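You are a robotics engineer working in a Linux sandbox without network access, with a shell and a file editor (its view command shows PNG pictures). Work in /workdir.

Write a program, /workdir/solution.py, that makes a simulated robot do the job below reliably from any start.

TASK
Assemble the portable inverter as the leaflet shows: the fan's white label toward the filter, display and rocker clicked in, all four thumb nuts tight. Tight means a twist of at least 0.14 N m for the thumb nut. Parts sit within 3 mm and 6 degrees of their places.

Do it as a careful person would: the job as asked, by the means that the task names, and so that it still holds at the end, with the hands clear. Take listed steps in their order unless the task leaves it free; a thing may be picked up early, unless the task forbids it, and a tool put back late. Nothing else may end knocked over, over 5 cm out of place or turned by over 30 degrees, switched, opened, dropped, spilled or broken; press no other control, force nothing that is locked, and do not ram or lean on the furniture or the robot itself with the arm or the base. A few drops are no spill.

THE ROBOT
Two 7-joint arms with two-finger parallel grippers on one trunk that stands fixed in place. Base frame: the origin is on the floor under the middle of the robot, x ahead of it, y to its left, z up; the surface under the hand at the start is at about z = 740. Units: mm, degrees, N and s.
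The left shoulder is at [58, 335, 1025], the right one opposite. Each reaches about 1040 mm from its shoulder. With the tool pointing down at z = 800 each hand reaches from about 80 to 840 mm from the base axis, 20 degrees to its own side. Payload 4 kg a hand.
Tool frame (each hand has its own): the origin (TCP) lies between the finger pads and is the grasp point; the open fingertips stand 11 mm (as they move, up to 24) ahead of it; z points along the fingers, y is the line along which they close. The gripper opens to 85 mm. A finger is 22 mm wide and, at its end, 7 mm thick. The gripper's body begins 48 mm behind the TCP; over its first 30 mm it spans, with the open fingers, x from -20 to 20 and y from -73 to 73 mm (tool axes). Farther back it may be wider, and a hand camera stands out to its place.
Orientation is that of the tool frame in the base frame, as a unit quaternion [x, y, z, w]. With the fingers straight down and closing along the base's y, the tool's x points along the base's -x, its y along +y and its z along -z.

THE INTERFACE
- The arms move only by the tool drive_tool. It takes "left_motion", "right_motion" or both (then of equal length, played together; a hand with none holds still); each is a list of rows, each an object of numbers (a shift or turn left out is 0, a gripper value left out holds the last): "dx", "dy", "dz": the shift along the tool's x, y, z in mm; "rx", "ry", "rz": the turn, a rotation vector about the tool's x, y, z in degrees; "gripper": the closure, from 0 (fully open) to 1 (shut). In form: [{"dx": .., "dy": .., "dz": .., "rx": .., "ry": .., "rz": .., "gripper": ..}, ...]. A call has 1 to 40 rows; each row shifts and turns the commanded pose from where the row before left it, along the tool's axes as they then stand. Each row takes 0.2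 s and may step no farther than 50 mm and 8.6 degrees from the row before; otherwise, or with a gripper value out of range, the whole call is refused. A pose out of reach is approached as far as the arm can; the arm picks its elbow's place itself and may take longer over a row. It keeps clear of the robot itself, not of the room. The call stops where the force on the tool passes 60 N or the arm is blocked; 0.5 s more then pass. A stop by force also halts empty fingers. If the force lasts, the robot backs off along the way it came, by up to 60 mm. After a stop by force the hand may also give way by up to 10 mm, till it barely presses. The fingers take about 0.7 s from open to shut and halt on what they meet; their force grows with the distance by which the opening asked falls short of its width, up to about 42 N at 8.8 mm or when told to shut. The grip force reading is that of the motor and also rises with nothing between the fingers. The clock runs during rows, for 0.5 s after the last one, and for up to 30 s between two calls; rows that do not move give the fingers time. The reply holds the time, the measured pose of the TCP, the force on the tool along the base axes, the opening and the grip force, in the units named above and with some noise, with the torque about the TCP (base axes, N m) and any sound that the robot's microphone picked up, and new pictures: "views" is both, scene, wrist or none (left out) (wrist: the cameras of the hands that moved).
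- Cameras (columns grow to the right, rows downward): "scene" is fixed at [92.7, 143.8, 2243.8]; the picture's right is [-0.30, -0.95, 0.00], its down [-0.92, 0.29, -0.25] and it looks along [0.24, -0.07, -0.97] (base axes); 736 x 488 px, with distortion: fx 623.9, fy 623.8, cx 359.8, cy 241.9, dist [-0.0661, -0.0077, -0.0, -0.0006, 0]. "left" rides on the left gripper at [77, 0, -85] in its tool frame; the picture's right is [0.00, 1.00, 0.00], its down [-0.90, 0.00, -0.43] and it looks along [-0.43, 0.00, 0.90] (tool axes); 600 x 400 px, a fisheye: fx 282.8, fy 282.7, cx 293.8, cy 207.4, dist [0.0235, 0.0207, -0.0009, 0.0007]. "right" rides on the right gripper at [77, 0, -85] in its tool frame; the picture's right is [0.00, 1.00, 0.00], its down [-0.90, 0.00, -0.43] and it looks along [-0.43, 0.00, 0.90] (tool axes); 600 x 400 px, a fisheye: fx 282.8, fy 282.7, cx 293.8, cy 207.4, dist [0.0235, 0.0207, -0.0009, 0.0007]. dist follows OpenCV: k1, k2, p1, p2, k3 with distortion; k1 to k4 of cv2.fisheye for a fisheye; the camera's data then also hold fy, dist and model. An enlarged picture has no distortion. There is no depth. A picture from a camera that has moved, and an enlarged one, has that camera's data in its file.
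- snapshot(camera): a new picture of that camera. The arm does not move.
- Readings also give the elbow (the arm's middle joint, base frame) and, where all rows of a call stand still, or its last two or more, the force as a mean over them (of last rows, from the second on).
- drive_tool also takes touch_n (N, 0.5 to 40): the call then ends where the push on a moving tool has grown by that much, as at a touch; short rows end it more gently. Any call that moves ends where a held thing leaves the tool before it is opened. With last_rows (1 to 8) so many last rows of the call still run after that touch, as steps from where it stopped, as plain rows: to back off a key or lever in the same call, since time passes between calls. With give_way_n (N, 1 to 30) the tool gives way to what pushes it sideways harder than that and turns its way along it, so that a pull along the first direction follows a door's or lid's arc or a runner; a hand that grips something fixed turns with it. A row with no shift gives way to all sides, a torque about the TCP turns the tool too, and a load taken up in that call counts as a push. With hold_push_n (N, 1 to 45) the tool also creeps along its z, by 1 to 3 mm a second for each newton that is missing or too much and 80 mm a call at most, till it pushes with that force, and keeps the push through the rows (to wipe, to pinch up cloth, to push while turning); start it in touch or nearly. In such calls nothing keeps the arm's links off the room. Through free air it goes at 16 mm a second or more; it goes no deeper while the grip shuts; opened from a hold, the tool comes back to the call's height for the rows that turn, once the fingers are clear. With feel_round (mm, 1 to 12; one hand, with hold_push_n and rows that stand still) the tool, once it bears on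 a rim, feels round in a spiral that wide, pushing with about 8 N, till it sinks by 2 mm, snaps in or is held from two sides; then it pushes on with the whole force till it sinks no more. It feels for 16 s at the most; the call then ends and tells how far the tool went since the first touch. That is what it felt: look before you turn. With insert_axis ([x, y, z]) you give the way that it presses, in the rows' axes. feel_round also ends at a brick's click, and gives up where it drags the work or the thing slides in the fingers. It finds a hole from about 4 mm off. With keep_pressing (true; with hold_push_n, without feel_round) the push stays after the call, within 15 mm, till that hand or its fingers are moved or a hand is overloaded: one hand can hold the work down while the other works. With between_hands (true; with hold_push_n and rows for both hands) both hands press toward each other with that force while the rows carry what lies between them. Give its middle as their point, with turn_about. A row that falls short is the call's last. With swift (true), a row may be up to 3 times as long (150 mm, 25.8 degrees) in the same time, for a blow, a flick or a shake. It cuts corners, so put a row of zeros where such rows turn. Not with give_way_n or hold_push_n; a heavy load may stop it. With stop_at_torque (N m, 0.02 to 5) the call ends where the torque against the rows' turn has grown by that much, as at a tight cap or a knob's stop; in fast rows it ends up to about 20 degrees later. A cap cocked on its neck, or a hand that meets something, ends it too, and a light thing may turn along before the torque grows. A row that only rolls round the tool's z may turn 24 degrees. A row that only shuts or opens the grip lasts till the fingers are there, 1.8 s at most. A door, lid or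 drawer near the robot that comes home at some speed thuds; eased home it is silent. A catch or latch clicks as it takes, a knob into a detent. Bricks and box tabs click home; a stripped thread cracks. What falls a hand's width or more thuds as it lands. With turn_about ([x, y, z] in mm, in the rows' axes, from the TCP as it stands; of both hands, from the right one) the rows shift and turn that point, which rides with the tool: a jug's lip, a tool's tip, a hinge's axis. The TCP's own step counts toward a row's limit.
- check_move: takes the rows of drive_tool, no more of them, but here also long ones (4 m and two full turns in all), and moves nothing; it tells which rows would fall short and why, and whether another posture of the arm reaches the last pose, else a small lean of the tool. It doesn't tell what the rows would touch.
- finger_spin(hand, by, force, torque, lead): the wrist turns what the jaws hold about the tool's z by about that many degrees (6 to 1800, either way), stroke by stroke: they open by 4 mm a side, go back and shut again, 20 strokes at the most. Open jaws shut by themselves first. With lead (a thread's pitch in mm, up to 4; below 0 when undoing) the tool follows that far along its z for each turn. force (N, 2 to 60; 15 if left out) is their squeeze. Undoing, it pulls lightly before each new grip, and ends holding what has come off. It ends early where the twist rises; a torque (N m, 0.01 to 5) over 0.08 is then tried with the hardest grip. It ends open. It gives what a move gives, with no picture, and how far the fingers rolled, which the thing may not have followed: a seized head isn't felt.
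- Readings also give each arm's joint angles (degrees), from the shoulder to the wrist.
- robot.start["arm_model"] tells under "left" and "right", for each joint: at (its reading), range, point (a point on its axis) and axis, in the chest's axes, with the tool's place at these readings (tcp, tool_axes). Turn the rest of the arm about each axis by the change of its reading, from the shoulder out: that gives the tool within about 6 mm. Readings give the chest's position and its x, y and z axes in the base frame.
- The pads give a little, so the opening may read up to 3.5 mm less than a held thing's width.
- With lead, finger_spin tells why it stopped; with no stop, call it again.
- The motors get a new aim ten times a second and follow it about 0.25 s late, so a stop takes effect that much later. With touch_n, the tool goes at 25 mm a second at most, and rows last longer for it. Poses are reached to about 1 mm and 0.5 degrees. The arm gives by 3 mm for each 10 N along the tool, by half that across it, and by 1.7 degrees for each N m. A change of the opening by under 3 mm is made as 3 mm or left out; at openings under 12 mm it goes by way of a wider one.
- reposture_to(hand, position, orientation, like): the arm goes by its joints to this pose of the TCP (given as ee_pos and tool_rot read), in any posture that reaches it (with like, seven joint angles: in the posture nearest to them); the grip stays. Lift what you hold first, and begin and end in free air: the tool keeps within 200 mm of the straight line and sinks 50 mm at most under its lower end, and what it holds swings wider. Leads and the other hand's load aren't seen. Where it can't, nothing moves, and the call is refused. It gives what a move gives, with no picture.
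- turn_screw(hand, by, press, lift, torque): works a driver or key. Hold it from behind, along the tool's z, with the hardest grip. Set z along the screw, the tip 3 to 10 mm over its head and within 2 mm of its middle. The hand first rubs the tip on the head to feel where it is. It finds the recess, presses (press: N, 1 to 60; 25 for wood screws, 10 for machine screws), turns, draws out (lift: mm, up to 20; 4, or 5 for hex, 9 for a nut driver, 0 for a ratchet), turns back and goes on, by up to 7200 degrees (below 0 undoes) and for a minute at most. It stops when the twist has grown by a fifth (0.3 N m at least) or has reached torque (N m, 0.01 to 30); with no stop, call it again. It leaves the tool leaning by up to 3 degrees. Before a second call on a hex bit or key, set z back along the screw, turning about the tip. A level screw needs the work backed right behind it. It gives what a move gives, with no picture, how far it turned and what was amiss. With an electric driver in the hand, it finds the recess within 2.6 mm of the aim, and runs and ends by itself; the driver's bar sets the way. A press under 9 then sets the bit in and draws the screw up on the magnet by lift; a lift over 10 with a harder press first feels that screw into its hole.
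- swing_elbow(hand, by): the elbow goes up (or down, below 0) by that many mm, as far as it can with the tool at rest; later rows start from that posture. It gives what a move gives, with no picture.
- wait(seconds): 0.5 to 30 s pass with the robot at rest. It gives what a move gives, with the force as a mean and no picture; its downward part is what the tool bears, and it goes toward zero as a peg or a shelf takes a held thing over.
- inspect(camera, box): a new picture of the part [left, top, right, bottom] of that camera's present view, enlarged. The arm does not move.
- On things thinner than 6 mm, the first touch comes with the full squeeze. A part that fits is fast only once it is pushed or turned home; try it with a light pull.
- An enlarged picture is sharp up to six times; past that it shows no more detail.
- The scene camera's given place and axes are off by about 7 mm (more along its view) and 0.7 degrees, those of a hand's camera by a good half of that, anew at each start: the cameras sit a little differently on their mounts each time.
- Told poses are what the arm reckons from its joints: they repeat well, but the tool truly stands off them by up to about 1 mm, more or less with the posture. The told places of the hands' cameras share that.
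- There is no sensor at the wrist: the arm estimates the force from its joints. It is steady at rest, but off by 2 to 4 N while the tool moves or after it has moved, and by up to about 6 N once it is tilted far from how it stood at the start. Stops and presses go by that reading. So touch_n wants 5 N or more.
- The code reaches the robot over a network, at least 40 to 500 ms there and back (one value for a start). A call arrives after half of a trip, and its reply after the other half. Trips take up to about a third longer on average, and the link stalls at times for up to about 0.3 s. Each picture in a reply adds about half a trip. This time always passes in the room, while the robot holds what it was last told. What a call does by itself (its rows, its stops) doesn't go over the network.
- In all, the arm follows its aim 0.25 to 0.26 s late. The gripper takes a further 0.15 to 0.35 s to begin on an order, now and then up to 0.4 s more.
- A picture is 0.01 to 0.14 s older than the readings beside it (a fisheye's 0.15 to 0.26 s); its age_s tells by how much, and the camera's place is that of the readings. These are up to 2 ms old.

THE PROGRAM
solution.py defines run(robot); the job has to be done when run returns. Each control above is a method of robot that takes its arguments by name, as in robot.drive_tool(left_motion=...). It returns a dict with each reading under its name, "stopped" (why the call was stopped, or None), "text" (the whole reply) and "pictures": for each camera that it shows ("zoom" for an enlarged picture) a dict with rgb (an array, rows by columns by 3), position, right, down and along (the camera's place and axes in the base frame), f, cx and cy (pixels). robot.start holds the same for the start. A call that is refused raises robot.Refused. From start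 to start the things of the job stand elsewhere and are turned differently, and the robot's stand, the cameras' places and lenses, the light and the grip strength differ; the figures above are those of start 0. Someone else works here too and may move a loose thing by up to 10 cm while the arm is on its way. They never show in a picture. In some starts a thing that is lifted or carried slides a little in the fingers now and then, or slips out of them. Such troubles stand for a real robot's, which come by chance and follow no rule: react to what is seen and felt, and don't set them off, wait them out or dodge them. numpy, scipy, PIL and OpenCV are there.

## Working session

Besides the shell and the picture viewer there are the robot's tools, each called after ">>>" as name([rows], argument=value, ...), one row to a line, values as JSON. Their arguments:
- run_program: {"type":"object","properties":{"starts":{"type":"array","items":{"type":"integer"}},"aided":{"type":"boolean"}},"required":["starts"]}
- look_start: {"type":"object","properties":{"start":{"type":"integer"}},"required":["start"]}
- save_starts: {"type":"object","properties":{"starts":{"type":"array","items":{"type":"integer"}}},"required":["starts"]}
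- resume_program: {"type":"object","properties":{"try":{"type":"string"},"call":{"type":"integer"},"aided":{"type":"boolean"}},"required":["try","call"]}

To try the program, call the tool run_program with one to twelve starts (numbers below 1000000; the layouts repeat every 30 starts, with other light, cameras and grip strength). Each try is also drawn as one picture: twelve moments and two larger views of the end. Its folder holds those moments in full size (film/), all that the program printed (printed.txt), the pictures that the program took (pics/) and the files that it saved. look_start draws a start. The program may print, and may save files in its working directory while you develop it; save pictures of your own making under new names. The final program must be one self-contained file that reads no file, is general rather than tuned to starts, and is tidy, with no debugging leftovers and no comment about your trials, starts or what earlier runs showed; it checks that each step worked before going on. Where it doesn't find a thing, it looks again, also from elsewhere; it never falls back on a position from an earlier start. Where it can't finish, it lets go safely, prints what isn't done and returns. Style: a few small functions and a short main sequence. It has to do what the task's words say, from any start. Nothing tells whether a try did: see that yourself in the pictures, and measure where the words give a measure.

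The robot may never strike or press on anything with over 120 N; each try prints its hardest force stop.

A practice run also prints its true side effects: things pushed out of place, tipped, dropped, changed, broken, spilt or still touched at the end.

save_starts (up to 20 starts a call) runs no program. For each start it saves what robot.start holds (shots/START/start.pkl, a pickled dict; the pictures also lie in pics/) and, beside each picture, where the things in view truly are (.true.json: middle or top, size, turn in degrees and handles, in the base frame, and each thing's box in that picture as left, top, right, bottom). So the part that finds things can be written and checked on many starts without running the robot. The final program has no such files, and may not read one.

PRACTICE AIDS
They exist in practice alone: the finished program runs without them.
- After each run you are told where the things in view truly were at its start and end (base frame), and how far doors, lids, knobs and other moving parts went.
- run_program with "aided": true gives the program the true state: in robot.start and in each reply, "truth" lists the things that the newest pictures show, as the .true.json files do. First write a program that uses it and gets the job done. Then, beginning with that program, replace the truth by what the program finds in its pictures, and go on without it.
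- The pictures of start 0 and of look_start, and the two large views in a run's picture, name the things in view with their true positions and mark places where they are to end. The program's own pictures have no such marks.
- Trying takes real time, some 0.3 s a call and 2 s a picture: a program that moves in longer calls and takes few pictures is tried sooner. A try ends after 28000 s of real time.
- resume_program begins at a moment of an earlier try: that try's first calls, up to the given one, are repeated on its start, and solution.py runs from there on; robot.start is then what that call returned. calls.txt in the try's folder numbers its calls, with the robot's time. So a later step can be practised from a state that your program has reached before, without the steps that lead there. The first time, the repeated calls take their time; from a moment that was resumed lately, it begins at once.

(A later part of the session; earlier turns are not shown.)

>>> run_program(starts=[393,396,400,405,409,414,397,402])

```text
start 393: the program ran to its end; ended at 323 s after 156 calls; force stops 0; side effects: none; picture: runs/054_start393/film.png
truly, at the start (base frame, mm): inverter chassis middle [529.0, -59.0, 786.0], turned -69.0 degrees; board rail middle [376.0, -56.0, 749.0], turned -81.0 degrees; board rail middle [291.0, -14.0, 749.0], turned 97.0 degrees; tested circuit board middle [359.0, 150.0, 764.0], turned 92.0 degrees; case fan middle [364.0, -260.0, 770.0], turned -94.0 degrees; air filter middle [489.0, -314.0, 777.0], turned -79.0 degrees; louvred end plate middle [536.0, -405.0, 755.0], turned -79.0 degrees; outlet end plate middle [479.0, -264.0, 785.0], turned -79.0 degrees; inverter cover middle [546.0, 313.0, 795.0], turned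 -99.0 degrees; thumb nut middle [477.0, -503.0, 746.0], turned -18.0 degrees; thumb nut middle [709.0, -304.0, 746.0], turned 176.0 degrees; thumb nut middle [277.0, -151.0, 746.0], turned -24.0 degrees; thumb nut middle [371.0, -388.0, 746.0], turned 134.0 degrees; display module middle [333.0, -199.0, 749.0], turned 10.0 degrees; power rocker middle [354.0, -519.0, 751.0], turned -155.0 degrees; plate stand middle [489.0, -314.0, 758.0], turned -79.0 degrees
truly, at the end (base frame, mm): inverter chassis middle [529.0, -59.0, 786.0], turned -69.0 degrees; board rail middle [376.0, -56.0, 749.0], turned -81.0 degrees; board rail middle [291.0, -14.0, 749.0], turned 97.0 degrees; tested circuit board middle [359.0, 150.0, 764.0], turned 92.0 degrees; case fan middle [364.0, -260.0, 770.0], turned -94.0 degrees; air filter middle [489.0, -314.0, 777.0], turned -79.0 degrees; louvred end plate middle [536.0, -405.0, 755.0], turned -79.0 degrees; outlet end plate middle [479.0, -264.0, 785.0], turned -79.0 degrees; inverter cover middle [530.0, -59.0, 801.0], turned -69.0 degrees; thumb nut middle [477.0, -503.0, 746.0], turned -18.0 degrees; thumb nut middle [709.0, -304.0, 746.0], turned 176.0 degrees; thumb nut middle [277.0, -151.0, 746.0], turned -24.0 degrees; thumb nut middle [371.0, -388.0, 746.0], turned 134.0 degrees; display module middle [333.0, -199.0, 749.0], turned 10.0 degrees; power rocker middle [354.0, -519.0, 751.0], turned -155.0 degrees; plate stand middle [489.0, -314.0, 758.0], turned -79.0 degrees

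start 396: the program ran to its end; ended at 550 s after 210 calls; force stops 0; side effects: iv cover is still touched; picture: runs/054_start396/film.png
truly, at the start (base frame, mm): inverter chassis middle [514.0, 46.0, 786.0], turned -95.0 degrees; board rail middle [412.0, 48.0, 749.0], turned 83.0 degrees; board rail middle [353.0, 40.0, 749.0], turned 80.0 degrees; tested circuit board middle [372.0, 300.0, 764.0], turned -3.0 degrees; case fan middle [447.0, -169.0, 770.0], turned -56.0 degrees; air filter middle [600.0, -205.0, 777.0], turned -99.0 degrees; louvred end plate middle [423.0, -333.0, 744.0], turned -131.0 degrees; outlet end plate middle [607.0, -154.0, 785.0], turned -99.0 degrees; inverter cover middle [643.0, 392.0, 795.0], turned -14.0 degrees; thumb nut middle [320.0, -213.0, 746.0], turned 167.0 degrees; thumb nut middle [335.0, -91.0, 746.0], turned -123.0 degrees; thumb nut middle [389.0, -397.0, 746.0], turned 131.0 degrees; thumb nut middle [394.0, -226.0, 746.0], turned -44.0 degrees; display module middle [577.0, -339.0, 749.0], turned 100.0 degrees; power rocker middle [648.0, 30.0, 751.0], turned -158.0 degrees; plate stand middle [600.0, -205.0, 758.0], turned -99.0 degrees
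truly, at the end (base frame, mm): inverter chassis middle [514.0, 46.0, 786.0], turned -95.0 degrees; board rail middle [415.0, 48.0, 749.0], turned 80.0 degrees; board rail middle [353.0, 40.0, 749.0], turned 80.0 degrees; tested circuit board middle [372.0, 300.0, 764.0], turned -3.0 degrees; case fan middle [447.0, -169.0, 770.0], turned -56.0 degrees; air filter middle [600.0, -205.0, 777.0], turned -99.0 degrees; louvred end plate middle [423.0, -333.0, 744.0], turned -131.0 degrees; outlet end plate middle [607.0, -154.0, 785.0], turned -99.0 degrees; inverter cover middle [513.0, 47.0, 811.0], turned -95.0 degrees; thumb nut middle [320.0, -213.0, 746.0], turned 167.0 degrees; thumb nut middle [335.0, -91.0, 746.0], turned -123.0 degrees; thumb nut middle [389.0, -397.0, 746.0], turned 131.0 degrees; thumb nut middle [394.0, -226.0, 746.0], turned -44.0 degrees; display module middle [577.0, -339.0, 749.0], turned 100.0 degrees; power rocker middle [648.0, 30.0, 751.0], turned -158.0 degrees; plate stand middle [600.0, -205.0, 758.0], turned -99.0 degrees
^^^^^^^^^^^^^^^^^^^^^^^^
RuntimeError: out of practice time

start 400: the program ran to its end; ended at 342 s after 158 calls; force stops 0; side effects: none; picture: runs/054_start400/film.png
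truly, at the start (base frame, mm): inverter chassis middle [573.0, -15.0, 786.0], turned -100.0 degrees; board rail middle [423.0, 15.0, 749.0], turned -96.0 degrees; board rail middle [357.0, -4.0, 749.0], turned 98.0 degrees; tested circuit board middle [429.0, 273.0, 764.0], turned -160.0 degrees; case fan middle [477.0, -216.0, 770.0], turned -73.0 degrees; air filter middle [588.0, -251.0, 777.0], turned -91.0 degrees; louvred end plate middle [495.0, -398.0, 750.0], turned 175.0 degrees; outlet end plate middle [589.0, -200.0, 785.0], turned -91.0 degrees; inverter cover middle [590.0, 308.0, 795.0], turned -92.0 degrees; thumb nut middle [414.0, -180.0, 746.0], turned 113.0 degrees; thumb nut middle [502.0, -276.0, 746.0], turned -81.0 degrees; thumb nut middle [341.0, -197.0, 746.0], turned 91.0 degrees; thumb nut middle [401.0, -247.0, 746.0], turned -83.0 degrees; display module middle [403.0, -459.0, 749.0], turned 130.0 degrees; power rocker middle [344.0, -310.0, 751.0], turned -21.0 degrees; plate stand middle [588.0, -251.0, 758.0], turned -91.0 degrees
truly, at the end (base frame, mm): inverter chassis middle [573.0, -15.0, 786.0], turned -101.0 degrees; board rail middle [423.0, 15.0, 749.0], turned -96.0 degrees; board rail middle [357.0, -4.0, 749.0], turned 98.0 degrees; tested circuit board middle [429.0, 273.0, 764.0], turned -160.0 degrees; case fan middle [477.0, -216.0, 770.0], turned -73.0 degrees; air filter middle [588.0, -251.0, 777.0], turned -91.0 degrees; louvred end plate middle [495.0, -398.0, 750.0], turned 175.0 degrees; outlet end plate middle [589.0, -200.0, 785.0], turned -91.0 degrees; inverter cover middle [574.0, -16.0, 801.0], turned -100.0 degrees; thumb nut middle [414.0, -180.0, 746.0], turned 113.0 degrees; thumb nut middle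 [502.0, -276.0, 746.0], turned -81.0 degrees; thumb nut middle [341.0, -197.0, 746.0], turned 91.0 degrees; thumb nut middle [401.0, -247.0, 746.0], turned -83.0 degrees; display module middle [403.0, -459.0, 749.0], turned 130.0 degrees; power rocker middle [344.0, -310.0, 751.0], turned -21.0 degrees; plate stand middle [588.0, -251.0, 758.0], turned -91.0 degrees

start 405: the program ran to its end; ended at 553 s after 166 calls; force stops 0; side effects: none; picture: runs/054_start405/film.png
truly, at the start (base frame, mm): inverter chassis middle [491.0, 76.0, 786.0], turned -88.0 degrees; board rail middle [361.0, 46.0, 749.0], turned 98.0 degrees; board rail middle [288.0, 98.0, 749.0], turned 102.0 degrees; tested circuit board middle [376.0, 450.0, 764.0], turned 84.0 degrees; case fan middle [370.0, -107.0, 770.0], turned -116.0 degrees; air filter middle [525.0, -237.0, 777.0], turned -90.0 degrees; louvred end plate middle [528.0, -333.0, 755.0], turned -90.0 degrees; outlet end plate middle [525.0, -186.0, 785.0], turned -90.0 degrees; inverter cover middle [550.0, 394.0, 795.0], turned -87.0 degrees; thumb nut middle [290.0, -231.0, 746.0], turned 90.0 degrees; thumb nut middle [316.0, -161.0, 746.0], turned -105.0 degrees; thumb nut middle [441.0, -105.0, 746.0], turned 143.0 degrees; thumb nut middle [435.0, -324.0, 746.0], turned -71.0 degrees; display module middle [603.0, -68.0, 749.0], turned 72.0 degrees; power rocker middle [341.0, -240.0, 751.0], turned -113.0 degrees; plate stand middle [525.0, -237.0, 758.0], turned -90.0 degrees
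truly, at the end (base frame, mm): inverter chassis middle [491.0, 76.0, 786.0], turned -88.0 degrees; board rail middle [354.0, 45.0, 749.0], turned 94.0 degrees; board rail middle [288.0, 98.0, 749.0], turned 102.0 degrees; tested circuit board middle [376.0, 450.0, 764.0], turned 84.0 degrees; case fan middle [370.0, -107.0, 770.0], turned -116.0 degrees; air filter middle [525.0, -237.0, 777.0], turned -90.0 degrees; louvred end plate middle [528.0, -333.0, 755.0], turned -90.0 degrees; outlet end plate middle [525.0, -186.0, 785.0], turned -90.0 degrees; inverter cover middle [412.0, 73.0, 812.0], turned -89.0 degrees; thumb nut middle [290.0, -231.0, 746.0], turned 90.0 degrees; thumb nut middle [316.0, -161.0, 746.0], turned -105.0 degrees; thumb nut middle [441.0, -105.0, 746.0], turned 143.0 degrees; thumb nut middle [435.0, -324.0, 746.0], turned -71.0 degrees; display module middle [603.0, -68.0, 749.0], turned 72.0 degrees; power rocker middle [341.0, -240.0, 751.0], turned -113.0 degrees; plate stand middle [525.0, -237.0, 758.0], turned -90.0 degrees
    ^^^^^^^^^^^^^^^^^^^^^^^^^^^^^^^
RuntimeError: not found

start 409: the program ran to its end; ended at 431 s after 160 calls; force stops 0; side effects: iv cover is still touched; picture: runs/054_start409/film.png
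truly, at the start (base frame, mm): inverter chassis middle [628.0, -53.0, 786.0], turned -97.0 degrees; board rail middle [515.0, -34.0, 749.0], turned -93.0 degrees; board rail middle [434.0, -3.0, 749.0], turned 84.0 degrees; tested circuit board middle [532.0, 290.0, 764.0], turned -63.0 degrees; case fan middle [448.0, -240.0, 770.0], turned -83.0 degrees; air filter middle [683.0, -308.0, 777.0], turned -90.0 degrees; louvred end plate middle [575.0, -539.0, 750.0], turned 25.0 degrees; outlet end plate middle [683.0, -257.0, 785.0], turned -90.0 degrees; inverter cover middle [708.0, 286.0, 795.0], turned -94.0 degrees; thumb nut middle [843.0, -383.0, 746.0], turned 148.0 degrees; thumb nut middle [738.0, -154.0, 746.0], turned -44.0 degrees; thumb nut middle [772.0, -199.0, 746.0], turned -159.0 degrees; thumb nut middle [504.0, -441.0, 746.0], turned -13.0 degrees; display module middle [463.0, -300.0, 749.0], turned 145.0 degrees; power rocker middle [474.0, -176.0, 751.0], turned -168.0 degrees; plate stand middle [683.0, -308.0, 758.0], turned -90.0 degrees
truly, at the end (base frame, mm): inverter chassis middle [628.0, -53.0, 786.0], turned -97.0 degrees; board rail middle [515.0, -34.0, 749.0], turned -93.0 degrees; board rail middle [434.0, -3.0, 749.0], turned 84.0 degrees; tested circuit board middle [532.0, 290.0, 764.0], turned -63.0 degrees; case fan middle [448.0, -240.0, 770.0], turned -83.0 degrees; air filter middle [683.0, -308.0, 777.0], turned -90.0 degrees; louvred end plate middle [575.0, -539.0, 750.0], turned 25.0 degrees; outlet end plate middle [683.0, -257.0, 785.0], turned -90.0 degrees; inverter cover middle [528.0, 417.0, 1023.0], turned 168.0 degrees; thumb nut middle [843.0, -383.0, 746.0], turned 148.0 degrees; thumb nut middle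 [738.0, -154.0, 746.0], turned -44.0 degrees; thumb nut middle [772.0, -199.0, 746.0], turned -159.0 degrees; thumb nut middle [504.0, -441.0, 746.0], turned -13.0 degrees; display module middle [463.0, -300.0, 749.0], turned 145.0 degrees; power rocker middle [474.0, -176.0, 751.0], turned -168.0 degrees; plate stand middle [683.0, -308.0, 758.0], turned -90.0 degrees
    ^^^^^^^^^^^^^^^^^^^^^^^^^^^^^^^
RuntimeError: not found

start 414: the program ran to its end; ended at 528 s after 171 calls; force stops 0; side effects: none; picture: runs/054_start414/film.png
truly, at the start (base frame, mm): inverter chassis middle [517.0, 99.0, 786.0], turned -91.0 degrees; board rail middle [422.0, 115.0, 749.0], turned -93.0 degrees; board rail middle [363.0, 63.0, 749.0], turned 93.0 degrees; tested circuit board middle [421.0, 385.0, 764.0], turned 12.0 degrees; case fan middle [416.0, -176.0, 770.0], turned -112.0 degrees; air filter middle [583.0, -208.0, 777.0], turned -90.0 degrees; louvred end plate middle [642.0, -42.0, 750.0], turned -22.0 degrees; outlet end plate middle [583.0, -157.0, 785.0], turned -90.0 degrees; inverter cover middle [589.0, 412.0, 795.0], turned 103.0 degrees; thumb nut middle [495.0, -232.0, 746.0], turned 50.0 degrees; thumb nut middle [488.0, -167.0, 746.0], turned 86.0 degrees; thumb nut middle [492.0, -424.0, 746.0], turned 104.0 degrees; thumb nut middle [654.0, -321.0, 746.0], turned 177.0 degrees; display module middle [408.0, -100.0, 749.0], turned 97.0 degrees; power rocker middle [361.0, -257.0, 751.0], turned -43.0 degrees; plate stand middle [583.0, -208.0, 758.0], turned -90.0 degrees
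truly, at the end (base frame, mm): inverter chassis middle [517.0, 99.0, 786.0], turned -91.0 degrees; board rail middle [425.0, 115.0, 749.0], turned -96.0 degrees; board rail middle [363.0, 63.0, 749.0], turned 93.0 degrees; tested circuit board middle [421.0, 385.0, 764.0], turned 12.0 degrees; case fan middle [416.0, -176.0, 770.0], turned -112.0 degrees; air filter middle [583.0, -208.0, 777.0], turned -90.0 degrees; louvred end plate middle [642.0, -42.0, 750.0], turned -22.0 degrees; outlet end plate middle [583.0, -157.0, 785.0], turned -90.0 degrees; inverter cover middle [441.0, 105.0, 806.0], turned -92.0 degrees; thumb nut middle [495.0, -232.0, 746.0], turned 50.0 degrees; thumb nut middle [488.0, -167.0, 746.0], turned 86.0 degrees; thumb nut middle [492.0, -424.0, 746.0], turned 104.0 degrees; thumb nut middle [654.0, -321.0, 746.0], turned 177.0 degrees; display module middle [408.0, -100.0, 749.0], turned 97.0 degrees; power rocker middle [361.0, -257.0, 751.0], turned -43.0 degrees; plate stand middle [583.0, -208.0, 758.0], turned -90.0 degrees
^^^^^^^^^^^^^^^^^^^^^^^^
RuntimeError: out of practice time

start 397: the program ran to its end; ended at 364 s after 156 calls; force stops 0; side effects: none; picture: runs/054_start397/film.png
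truly, at the start (base frame, mm): inverter chassis middle [570.0, 121.0, 786.0], turned -105.0 degrees; board rail middle [430.0, 143.0, 749.0], turned 88.0 degrees; board rail middle [358.0, 58.0, 749.0], turned 74.0 degrees; tested circuit board middle [388.0, 383.0, 764.0], turned 159.0 degrees; case fan middle [405.0, -102.0, 770.0], turned -91.0 degrees; air filter middle [561.0, -140.0, 777.0], turned -102.0 degrees; louvred end plate middle [568.0, -246.0, 755.0], turned -102.0 degrees; outlet end plate middle [571.0, -90.0, 785.0], turned -102.0 degrees; inverter cover middle [562.0, 439.0, 795.0], turned 89.0 degrees; thumb nut middle [663.0, -214.0, 746.0], turned -23.0 degrees; thumb nut middle [462.0, -336.0, 746.0], turned -121.0 degrees; thumb nut middle [426.0, 12.0, 746.0], turned 64.0 degrees; thumb nut middle [350.0, -159.0, 746.0], turned 147.0 degrees; display module middle [434.0, -212.0, 749.0], turned -88.0 degrees; power rocker middle [484.0, -434.0, 751.0], turned -8.0 degrees; plate stand middle [561.0, -140.0, 758.0], turned -102.0 degrees
truly, at the end (base frame, mm): inverter chassis middle [570.0, 121.0, 786.0], turned -105.0 degrees; board rail middle [430.0, 143.0, 749.0], turned 88.0 degrees; board rail middle [358.0, 58.0, 749.0], turned 74.0 degrees; tested circuit board middle [388.0, 383.0, 764.0], turned 159.0 degrees; case fan middle [405.0, -102.0, 770.0], turned -91.0 degrees; air filter middle [561.0, -140.0, 777.0], turned -102.0 degrees; louvred end plate middle [568.0, -246.0, 755.0], turned -102.0 degrees; outlet end plate middle [571.0, -90.0, 785.0], turned -102.0 degrees; inverter cover middle [570.0, 121.0, 801.0], turned -105.0 degrees; thumb nut middle [663.0, -214.0, 746.0], turned -23.0 degrees; thumb nut middle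 [462.0, -336.0, 746.0], turned -121.0 degrees; thumb nut middle [426.0, 12.0, 746.0], turned 64.0 degrees; thumb nut middle [350.0, -159.0, 746.0], turned 147.0 degrees; display module middle [434.0, -212.0, 749.0], turned -88.0 degrees; power rocker middle [484.0, -434.0, 751.0], turned -8.0 degrees; plate stand middle [561.0, -140.0, 758.0], turned -102.0 degrees

start 402: the program ran to its end; ended at 293 s after 147 calls; force stops 0; side effects: none; picture: runs/054_start402/film.png
truly, at the start (base frame, mm): inverter chassis middle [630.0, 20.0, 786.0], turned -83.0 degrees; board rail middle [784.0, 23.0, 749.0], turned -90.0 degrees; board rail middle [449.0, -34.0, 749.0], turned 107.0 degrees; tested circuit board middle [461.0, 307.0, 764.0], turned -11.0 degrees; case fan middle [466.0, -184.0, 770.0], turned -69.0 degrees; air filter middle [705.0, -268.0, 777.0], turned -109.0 degrees; louvred end plate middle [683.0, -447.0, 750.0], turned 33.0 degrees; outlet end plate middle [722.0, -219.0, 785.0], turned -109.0 degrees; inverter cover middle [806.0, 409.0, 795.0], turned 126.0 degrees; thumb nut middle [482.0, -470.0, 746.0], turned 158.0 degrees; thumb nut middle [702.0, -399.0, 746.0], turned -149.0 degrees; thumb nut middle [439.0, -338.0, 746.0], turned -123.0 degrees; thumb nut middle [511.0, -80.0, 746.0], turned -8.0 degrees; display module middle [466.0, -250.0, 749.0], turned 50.0 degrees; power rocker middle [573.0, -352.0, 751.0], turned -97.0 degrees; plate stand middle [705.0, -268.0, 758.0], turned -109.0 degrees
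truly, at the end (base frame, mm): inverter chassis middle [630.0, 20.0, 786.0], turned -83.0 degrees; board rail middle [784.0, 23.0, 749.0], turned -90.0 degrees; board rail middle [449.0, -34.0, 749.0], turned 107.0 degrees; tested circuit board middle [461.0, 307.0, 764.0], turned -11.0 degrees; case fan middle [466.0, -184.0, 770.0], turned -69.0 degrees; air filter middle [705.0, -268.0, 777.0], turned -109.0 degrees; louvred end plate middle [683.0, -447.0, 750.0], turned 33.0 degrees; outlet end plate middle [722.0, -219.0, 785.0], turned -109.0 degrees; inverter cover middle [631.0, 20.0, 801.0], turned -83.0 degrees; thumb nut middle [482.0, -470.0, 746.0], turned 158.0 degrees; thumb nut middle [702.0, -399.0, 746.0], turned -149.0 degrees; thumb nut middle [439.0, -338.0, 746.0], turned -123.0 degrees; thumb nut middle [511.0, -80.0, 746.0], turned -8.0 degrees; display module middle [466.0, -250.0, 749.0], turned 50.0 degrees; power rocker middle [573.0, -352.0, 751.0], turned -97.0 degrees; plate stand middle [705.0, -268.0, 758.0], turned -109.0 degrees
```

```bash
cd /workdir; for d in runs/054*; do echo $d; grep -E '^DROP|^HUNT|^Trouble|^TAKE cover|^GOT|Error|^WHERE|^== END' $d/log.txt | grep -vE 'let fall|set_in$' | cut -c1-130 | head -30; done | head -150
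```

```text
runs/054_start393
TAKE cover left w=15.6 tilt=0 cost=0.0 lean=0 grip=[  0.     0.   116.26 180.     0.    -0.  ]
DROP cover 129 [612.3  -33.41 929.25]
HUNT cover 85
HUNTED cover (array([599., -38., 805.]), array([ 0.01, -0.21,  0.98]))
TAKE cover right w=15.6 tilt=12 cost=2.1 lean=0 grip=[  0.     0.   116.26 180.     0.    -0.  ]
GOT free cover
== END call=156 t=323.1 real=502 cpu=118
runs/054_start396
HUNT louvre 41
HUNTED louvre (array([ 423., -333.,  744.]), array([-0.95, -0.  ,  0.31]))
TAKE cover left w=15.6 tilt=0 cost=0.0 lean=0 grip=[  0.     0.   116.26 180.     0.    -0.  ]
DROP cover 120 [457.62  58.09 920.74]
HUNT cover 102
HUNTED cover (array([447.,  66., 806.]), array([-0.01,  0.21,  0.98]))
HUNT rail 118
HUNTED rail (array([354.,  43., 749.]), array([-0.,  0., -1.]))
TAKE cover left w=15.6 tilt=12 cost=0.7 lean=0 grip=[ -0.     0.   116.26   0.   180.     0.  ]
GOT free cover
    if time.time()-Dev.t0>Dev.limit: raise RuntimeError('out of practice time')
RuntimeError: out of practice time
== END call=210 t=550.0 real=801 cpu=229
runs/054_start397
TAKE cover left w=15.6 tilt=0 cost=0.0 lean=0 grip=[ -0.     0.   116.26   0.   180.     0.  ]
DROP cover 132 [619.51 109.19 931.69]
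HUNT cover 85
HUNTED cover (array([614., 111., 811.]), array([-0.  , -0.21,  0.98]))
TAKE cover left w=15.6 tilt=12 cost=0.7 lean=0 grip=[ -0.     0.   116.26   0.   180.     0.  ]
GOT free cover
== END call=156 t=363.9 real=592 cpu=124
runs/054_start400
TAKE cover left w=15.6 tilt=0 cost=0.0 lean=0 grip=[  0.     0.   116.26 180.     0.    -0.  ]
DROP cover 124 [532.82 -22.03 923.57]
HUNT cover 87
HUNTED cover (array([524., -31., 806.]), array([0.05, 0.11, 0.99]))
TAKE cover left w=15.6 tilt=7 cost=0.3 lean=0 grip=[ -0.     0.   116.26   0.   180.     0.  ]
GOT free cover
== END call=158 t=341.6 real=588 cpu=129
runs/054_start402
TAKE cover left w=15.6 tilt=30 cost=2.8 lean=0 grip=[   8.95    0.    118.51   -0.   -150.     -0.  ]
TAKE cover left w=15.6 tilt=0 cost=0.0 lean=0 grip=[ -0.     0.   116.26   0.   180.     0.  ]
Trouble: the left arm falls short
WHERE persist > mount > <genexpr> > set_in > move_to
== END call=147 t=293.0 real=341 cpu=34
runs/054_start405
TAKE cover left w=15.6 tilt=0 cost=0.0 lean=0 grip=[  0.     0.   116.26 180.     0.    -0.  ]
DROP cover 107 [418.62  72.39 907.69]
HUNT cover 86
HUNTED cover (array([412.,  73., 811.]), array([0.01, 0.04, 1.  ]))
HUNT rail 102
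HUNTED rail None
    if p is None and thing.last is not None: raise RuntimeError('not found')
RuntimeError: not found
== END call=166 t=552.8 real=763 cpu=223
runs/054_start409
TAKE cover left w=15.6 tilt=15 cost=1.0 lean=0 grip=[ -4.09   0.   118.28 178.46   0.    23.49]
Trouble: the left arm falls short
WHERE persist > mount > <genexpr> > set_in > move_to
HUNT board 89
HUNTED board None
    if p is None and thing.last is not None: raise RuntimeError('not found')
RuntimeError: not found
== END call=160 t=431.0 real=680 cpu=135
runs/054_start414
TAKE cover left w=15.6 tilt=0 cost=0.0 lean=0 grip=[ -0.     0.   116.26   0.   180.     0.  ]
DROP cover 121 [469.85  93.27 920.98]
HUNT cover 85
HUNTED cover (array([442., 105., 805.]), array([-0.  ,  0.21,  0.98]))
HUNT rail 101
HUNTED rail (array([364.,  63., 749.]), array([0., 0., 1.]))
HUNT rail 117
    if time.time()-Dev.t0>Dev.limit: raise RuntimeError('out of practice time')
RuntimeError: out of practice time
== END call=171 t=528.1 real=802 cpu=244
```

```bash
cd /workdir && awk 'length>120{print FILENAME": "FNR}' src/*.py; wc -l src/*.py; cat build.sh; ls runs | tail -12; diff -rq src /tmp/src_052
```

```text
   191 src/a_geometry.py
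   267 src/b_models.py
   237 src/c_edges.py
   254 src/d_find.py
   165 src/e_arm.py
   397 src/f_bench.py
   214 src/g_plan.py
   255 src/h_steps.py
   284 src/i_job.py
  2264 total
#!/bin/sh
# ./build.sh dev|final
cd /workdir
if [ "$1" = final ]; then cat src/*.py | grep -v '#DEV' > solution.py; else cat src/*.py dev/hook.py $2 > solution.py; fi
python -m py_compile solution.py && wc -l solution.py
053_start400
053_start405
053_start409
053_start414
054_start393
054_start396
054_start397
054_start400
054_start402
054_start405
054_start409
054_start414
Files src/b_models.py and /tmp/src_052/b_models.py differ
```

```bash
cd /workdir && cat src/i_job.py
```

```text
# ---------------------------------------------------------------- the job

@dataclass
class Seat:
    name: str
    pose: np.ndarray  # in the chassis
    entry: float  # how far above its seat the part first meets something
    short: float = 0.0  # how far above its seat the part is let go
    clicks: bool = False
    most_tilt: float = MOST_TILT  # of the hand
    most_cost: float = math.inf  # of the grip

    def goals(self, chassis, shape):
        return [shift(z=self.short) @ chassis.pose @ self.pose @ symmetry for symmetry in shape.symmetries]

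    @property
    def limits(self):
        headroom = max(APPROACH, CLEAR_Z - self.pose[2, 3])
        return {"headroom": headroom, "most_tilt": self.most_tilt, "most_cost": self.most_cost}


COVER_TOP = 84.0
CLEAR_Z = 107.0  # parts pass over the studs at this height in the chassis
UPRIGHT = {"most_tilt": 6, "most_cost": 0}
UPRIGHT_REACH = 710.0
SEATS = [Seat("rail", shift(-8.03, 39.15, FLOOR_Z), 14),
         Seat("rail", shift(-8.03, -39.15, FLOOR_Z) @ turn(z=180), 14),
         Seat("fan", shift(96.33, 0, FLOOR_Z), 14, most_tilt=20),
         Seat("filter", shift(112.4, 0, FLOOR_Z), 14, short=8.5, most_cost=9),
         Seat("board", shift(-8.03, 0, 13.5), 11),
         Seat("outlet", shift(-STUD_X, 0, FLOOR_Z), 77),
         Seat("louvre", shift(STUD_X, 0, FLOOR_Z), 77),
         Seat("cover", shift(0, 0, COVER_TOP - 77.44), 77),
         Seat("display", shift(-80.25, 0, COVER_TOP - 11.1), 12, clicks=True, **UPRIGHT),
         Seat("rocker", shift(80.2, 0, COVER_TOP - 11.1), 12, clicks=True, **UPRIGHT),
         *(Seat("nut", shift(a * STUD_X, b * STUD_Y, COVER_TOP), 9, short=4.5, **UPRIGHT)
           for a, b in ((1, 1), (-1, -1), (1, -1), (-1, 1)))]


def stud_reach(bench, pose):
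    """How far the worst stud is from its nearer shoulder."""
    studs = apply(pose, [seat.pose[:3, 3] for seat in SEATS if seat.name == "nut"])
    return max(min(math.dist(stud[:2], arm.shoulder[:2]) for arm in bench.arms) for stud in studs)


def draw_near(bench):
    """Slides the chassis nearer if an upright hand can't reach all studs, once there is room."""
    if stud_reach(bench, bench.chassis.pose) > UPRIGHT_REACH and not any(arm.load for arm in bench.arms):
        slide_chassis(bench, lambda goal: max(stud_reach(bench, goal) - UPRIGHT_REACH + 6, -9))


def clear_round(bench, cover, place):
    """Moves aside the small parts that would be hard to get at with the cover in place."""
    for thing in (thing for thing in bench.things if thing.shape.radius < SMALL):
        if thing.pose is not None and gap(thing.pose, thing.shape, [(place, cover.shape)], 90) < 90:
            lying, cover.pose = cover.pose, place
            later = easiest(takes_of(bench, thing))
            cover.pose = lying
            take = easiest(takes_of(bench, thing))
            if take and (not later or later.cost > take.cost + 5):
                pick_up(bench, thing, take)
                set_aside(bench, take.arm)


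def side_view(bench, arm, point, radius):
    """The parked hand's view, matched to where the working hand sees the chassis; [] if unclear."""
    view, chassis = bench.other(arm).view(point, radius), bench.chassis
    view.block(*arm.bodies()[0])
    found = fit([view], chassis.shape, chassis.pose, flat(6, 1), bench.pairs(chassis))
    view.pose = chassis.pose @ inverse(found.pose) @ view.pose
    return [view] if found.support > 0.4 else []


def find_place(bench, arm, seat, place):
    """Carries the part over the chassis and measures where its place is."""
    chassis = bench.chassis
    aside = -170 * np.sign(chassis.pose[0, 1]) * (seat.name == "cover")  # the cover would hide the chassis
    bench.travel(arm, chassis.pose @ shift(y=aside) @ place @ inverse(arm.hold))
    bench.refit(chassis, [arm.view(chassis.centre, 150)], flat(10, 4))
    if seat.name == "nut":  # the cover has some play round the studs
        view = arm.view(apply(chassis.pose @ place, (0, 0, 4)), 20)
        stud = fit([view], stud_shape(), chassis.pose @ place, flat(2, 0), bench.pairs(chassis))
        if stud.support > 0.45:
            return inverse(chassis.pose) @ stud.pose
    return place


def hold_suits(bench, arm, seat, place):
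    """Whether the part, which may have slid in the fingers, can be set in as it sits there."""
    slide, swing = apart(arm.hold, inverse(arm.grip.pose))
    if slide < 3 and swing < 4:
        return True
    goal = shift(z=seat.short) @ bench.chassis.pose @ place
    return seat.most_cost > 0 and bool(holds_at(bench, arm.load, [goal], [(arm, grip_in(arm))], **seat.limits))


def line_up(bench, arm, seat, place):
    """Brings the held part to just over its place in the chassis, by sight; tells whether the hold suits."""
    thing, chassis = arm.load, bench.chassis
    for low in (False, True, True, True):
        view = arm.view(thing.centre, thing.shape.radius + 30)
        in_sight = visible_marks(view, chassis.shape, chassis.pose, bench.pairs(chassis)).sum()
        if low and in_sight > 60 and seat.name not in ("cover", "nut"):
            with contextlib.suppress(Trouble):
                bench.refit(chassis, [view], flat(1.5, 0))
        measure_load(bench, arm, [view, *side_view(bench, arm, (thing.centre + chassis.centre) / 2, 130)])
        if not hold_suits(bench, arm, seat, place):
            return False
        over = shift(z=seat.entry + 4) @ chassis.pose @ place
        off = np.abs(apply(over, thing.shape.corners) - apply(thing.pose, thing.shape.corners)).max()
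        if not low:
            arm.move_to(shift(z=CLEAR_Z - place[2, 3]) @ chassis.pose @ place @ inverse(arm.hold), 12)
        arm.feel_to(over @ inverse(arm.hold), 5)
        if off < 1:
            break
    return True


def work_in(bench, arm, seat, goal):
    """Feels round with a part that has caught, and pushes one that sticks; tells whether it went in straight."""
    thing, low_enough = arm.load, goal[2, 3] + (7.5 if seat.clicks else 2.2)
    if arm.pose[2, 3] < low_enough:
        return True
    for force, feeling in ((16, {}), (12, {"feel_round": 3}), (22, {})):
        entered = arm.pose[2, 3] < goal[2, 3] + seat.entry - seat.short - 2
        if arm.pose[2, 3] > low_enough and (entered or feeling):
            arm.push_down(force, **feeling)
    hold = arm.hold
    with contextlib.suppress(Trouble):
        view = arm.view(thing.centre, thing.shape.radius + 30)
        measure_load(bench, arm, [view, *side_view(bench, arm, thing.centre, 110)])
    if arm.pose[2, 3] > low_enough or arccos(thing.pose[2, :3] @ (goal @ hold)[2, :3]) > 7:
        return False
    arm.hold, thing.pose = hold, arm.pose @ hold
    return True


def lower(bench, arm, seat, place):
    """Lowers the held part into its place; tells whether it went in."""
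    goal = shift(z=seat.short) @ bench.chassis.pose @ place @ inverse(arm.hold)
    entered = max(0.0, seat.entry - seat.short - 6)
    for height, step in ((entered, 1.5), (min(entered, 10), 4), (-1, 1.5)):
        if arm.feel_to(shift(z=height) @ goal, step, touch=10):
            break
    went_in = work_in(bench, arm, seat, goal)
    if went_in and seat.clicks:
        arm.push_down(45)
    return went_in


def press(bench, arm, thing, seat, place):
    """Presses a part home from above, with the fingertips on its rim; returns the arm that did it."""
    seated = bench.chassis.pose @ place
    above = shift(z=APPROACH) @ seated
    holds = holds_at(bench, thing, [above], headroom=0, most_tilt=20, most_cost=6)
    if not holds:
        raise Trouble(f"no hand gets onto the {thing.name}")
    hold = min(holds.values(), key=lambda hold: 5 * hold.cost + sum(apart(above @ hold.grip.pose, hold.arm.pose)) / 40)
    opening, tool = max(0, round(hold.grip.width - 6.5)), above @ hold.grip.pose
    if hold.arm is not arm or apart(tool, arm.pose)[1] > 25:
        arm = hold.arm
        bench.park(bench.other(arm))
        bench.travel(arm, tool)
    arm.move_to(tool, 10)
    arm.open_to(opening)
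    clearance = gap(tool, finger_shape(opening), [(thing.pose, thing.shape)])
    arm.move_to(shift(z=2 - clearance) @ tool, 3)
    for force in (10, 45 if seat.clicks else 30):
        arm.push_down(force)
    if seat.clicks and not bench.clicks:
        arm.feel_to(shift(z=-5) @ arm.aim, 1, touch=10)
    thing.pose = shift(z=max(0, gap(arm.pose, finger_shape(opening), [(seated, thing.shape)]))) @ seated
    arm.open_to(hold.grip.width + PLAY)  # the tips may have slid down the part's sides
    arm.move_to(tool, 6)
    return arm


def screw_down(arm, height):
    """Spins the held nut down from a height till the twist stops the hand twice running."""
    nut, arm.load, stops, rolled = arm.load, None, 0, 0
    for _ in range(7):
        reply = arm.call("finger_spin", hand=arm.side, by=1800, lead=PITCH, torque=TWIST)
        stops = stops + 1 if "torque asked" in (reply["stopped"] or "") else 0
        rolled += reply["fingers rolled"]
        if stops >= 2 and reply["fingers rolled"] < 20:
            nut.pose = shift(z=-min(height, PITCH * rolled / 360)) @ nut.pose
            return
    raise Trouble("the nut does not get tight")


def seat_error(bench, arm, thing, place):
    """Looks at a part that was let go; tells how far it is off its place sideways and upward."""
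    seated = bench.chassis.pose @ place
    felt_home = thing.pose[2, 3] < seated[2, 3] + 1.2  # touch judges the last millimetres better than sight
    arm.open_to(60)
    views = [arm.view(thing.centre, thing.shape.radius + 20), *side_view(bench, arm, thing.centre, 110)]
    bench.refit(thing, views, (3, 3, 3, 3, 3, 3), (4, 4, 12, 8, 8, 4), (10, 10, 12, 20, 20, 8))
    off = apply(thing.pose, thing.shape.corners) - apply(seated, thing.shape.corners)
    errors = np.array([np.linalg.norm(off.mean(0)[:2]), (off[:, 2].max() + off[:, 2].mean()) / 2])
    return errors - 2.2 * felt_home


def press_home(bench, arm, thing, seat, place):
    """Presses a loose part while it stands proud; tells whether it sits as it should."""
    for presses in range(3):
        aside, proud = seat_error(bench, arm, thing, place)
        if aside < 2.5 and proud < 1.8 and (bench.clicks or not seat.clicks):
            return True
        if aside > 3 or proud > seat.entry - 2 or seat.name == "nut" or presses == 2:
            return False
        arm = press(bench, arm, thing, seat, place)


def set_in(bench, thing, seat):
    """Carries a part to its seat and fixes it there; tells whether it sits as it should."""
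    give = fetch(bench, thing, seat.goals(bench.chassis, thing.shape), **seat.limits)
    arm = give.arm
    bench.clicks.clear()
    place = find_place(bench, arm, seat, inverse(bench.chassis.pose) @ shift(z=-seat.short) @ give.pose)
    if not line_up(bench, arm, seat, place):
        set_aside(bench, arm)
        return False
    if not lower(bench, arm, seat, place) and comes_free(bench, arm):
        return False
    if seat.name == "nut":
        screw_down(arm, seat.short)
    let_go(arm)
    return press_home(bench, arm, thing, seat, place)


def dropped_in(bench, thing, seat):
    """Presses home a part that is in its seat already and can't be taken out; tells whether it sits there."""
    if (seat.clicks or seat.name == "filter") and thing.pose is not None and not bench.holder(thing):
        for place in (seat.pose @ symmetry for symmetry in thing.shape.symmetries):
            if max(apart(bench.chassis.pose @ place, thing.pose)) < 10:
                return press_home(bench, press(bench, None, thing, seat, place), thing, seat, place)
    return False


def mount(bench, seat):
    chassis = bench.chassis
    draw_near(bench)
    thing = min(bench.named(seat.name), key=lambda it: -1 if bench.holder(it) else math.inf if it.pose is None
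                else apart(it.pose, chassis.pose @ seat.pose)[0])
    if seat.name == "cover" and not bench.holder(thing):
        clear_round(bench, thing, chassis.pose @ seat.pose)
    if not any(dropped_in(bench, thing, seat) or set_in(bench, thing, seat) for _ in range(4)):
        raise Trouble(f"the {seat.name} does not sit in its place")
    bench.build_in(thing, seat.pose)


def stand_clear(bench):
    """Takes the hands up and away from whatever they were at; a loose load stays in its hand."""
    for arm in sorted(bench.arms, key=lambda arm: bool(arm.load)):
        with contextlib.suppress(Trouble, arm.robot.Refused):
            stuck = arm.load is bench.chassis or arm.load and not comes_free(bench, arm)
            if stuck or not arm.load and gap(*arm.bodies()[0], bench.pairs()) < 15:
                let_go(arm)
            bench.park(arm)


def persist(bench, step, tries=8):
    """Does a step; when it goes wrong, looks at everything anew and tries again."""
    for attempt in range(tries):
        try:
            if attempt or bench.first_place is None:
                bench.survey()
            step()
            return True
        except (Trouble, bench.arms[0].robot.Refused) as trouble:
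            print(f"Trouble: {trouble}")
            stand_clear(bench)
    return False


def run(robot):
    bench, seats = Bench(robot), list(SEATS)
    while seats and persist(bench, lambda: mount(bench, seats[0])):
        seats.pop(0)
    for arm in bench.arms:
        if arm.load:
            persist(bench, lambda: arm.load and set_aside(bench, arm), tries=2)
    stand_clear(bench)
    print("Not done: " + ", ".join(seat.name for seat in seats) if seats else "The inverter is assembled.")
```

```bash
cd /workdir && diff src/b_models.py /tmp/src_052/b_models.py; ./build.sh final && cp -r src /tmp/src_055 && cp solution.py /tmp/solution_055.py && grep -n "DEV\|open(\|pickle\|import " solution.py | head -30; python -m pyflakes solution.py 2>/dev/null | head
```

```text
175,176c175
<     shape.pinches = [Pinch((0, 0, 103), 1, 15.6, 11)] + [Pinch((0, b * 54.92, 22), 1, 2, 12, 10) for b in SIDES]
<     shape.rests += [turn(x=angle) for angle in (147, -147, 90, -90)]
---
>     shape.pinches = [Pinch((0, 0, 103), 1, 15.6, 11)]
2263 solution.py
2:import contextlib
3:import copy
4:import functools
5:import itertools
6:import math
7:from dataclasses import dataclass, replace
9:import cv2
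10:import numpy as np
11:from scipy import ndimage, optimize, spatial
12:from scipy.spatial.transform import Rotation
```

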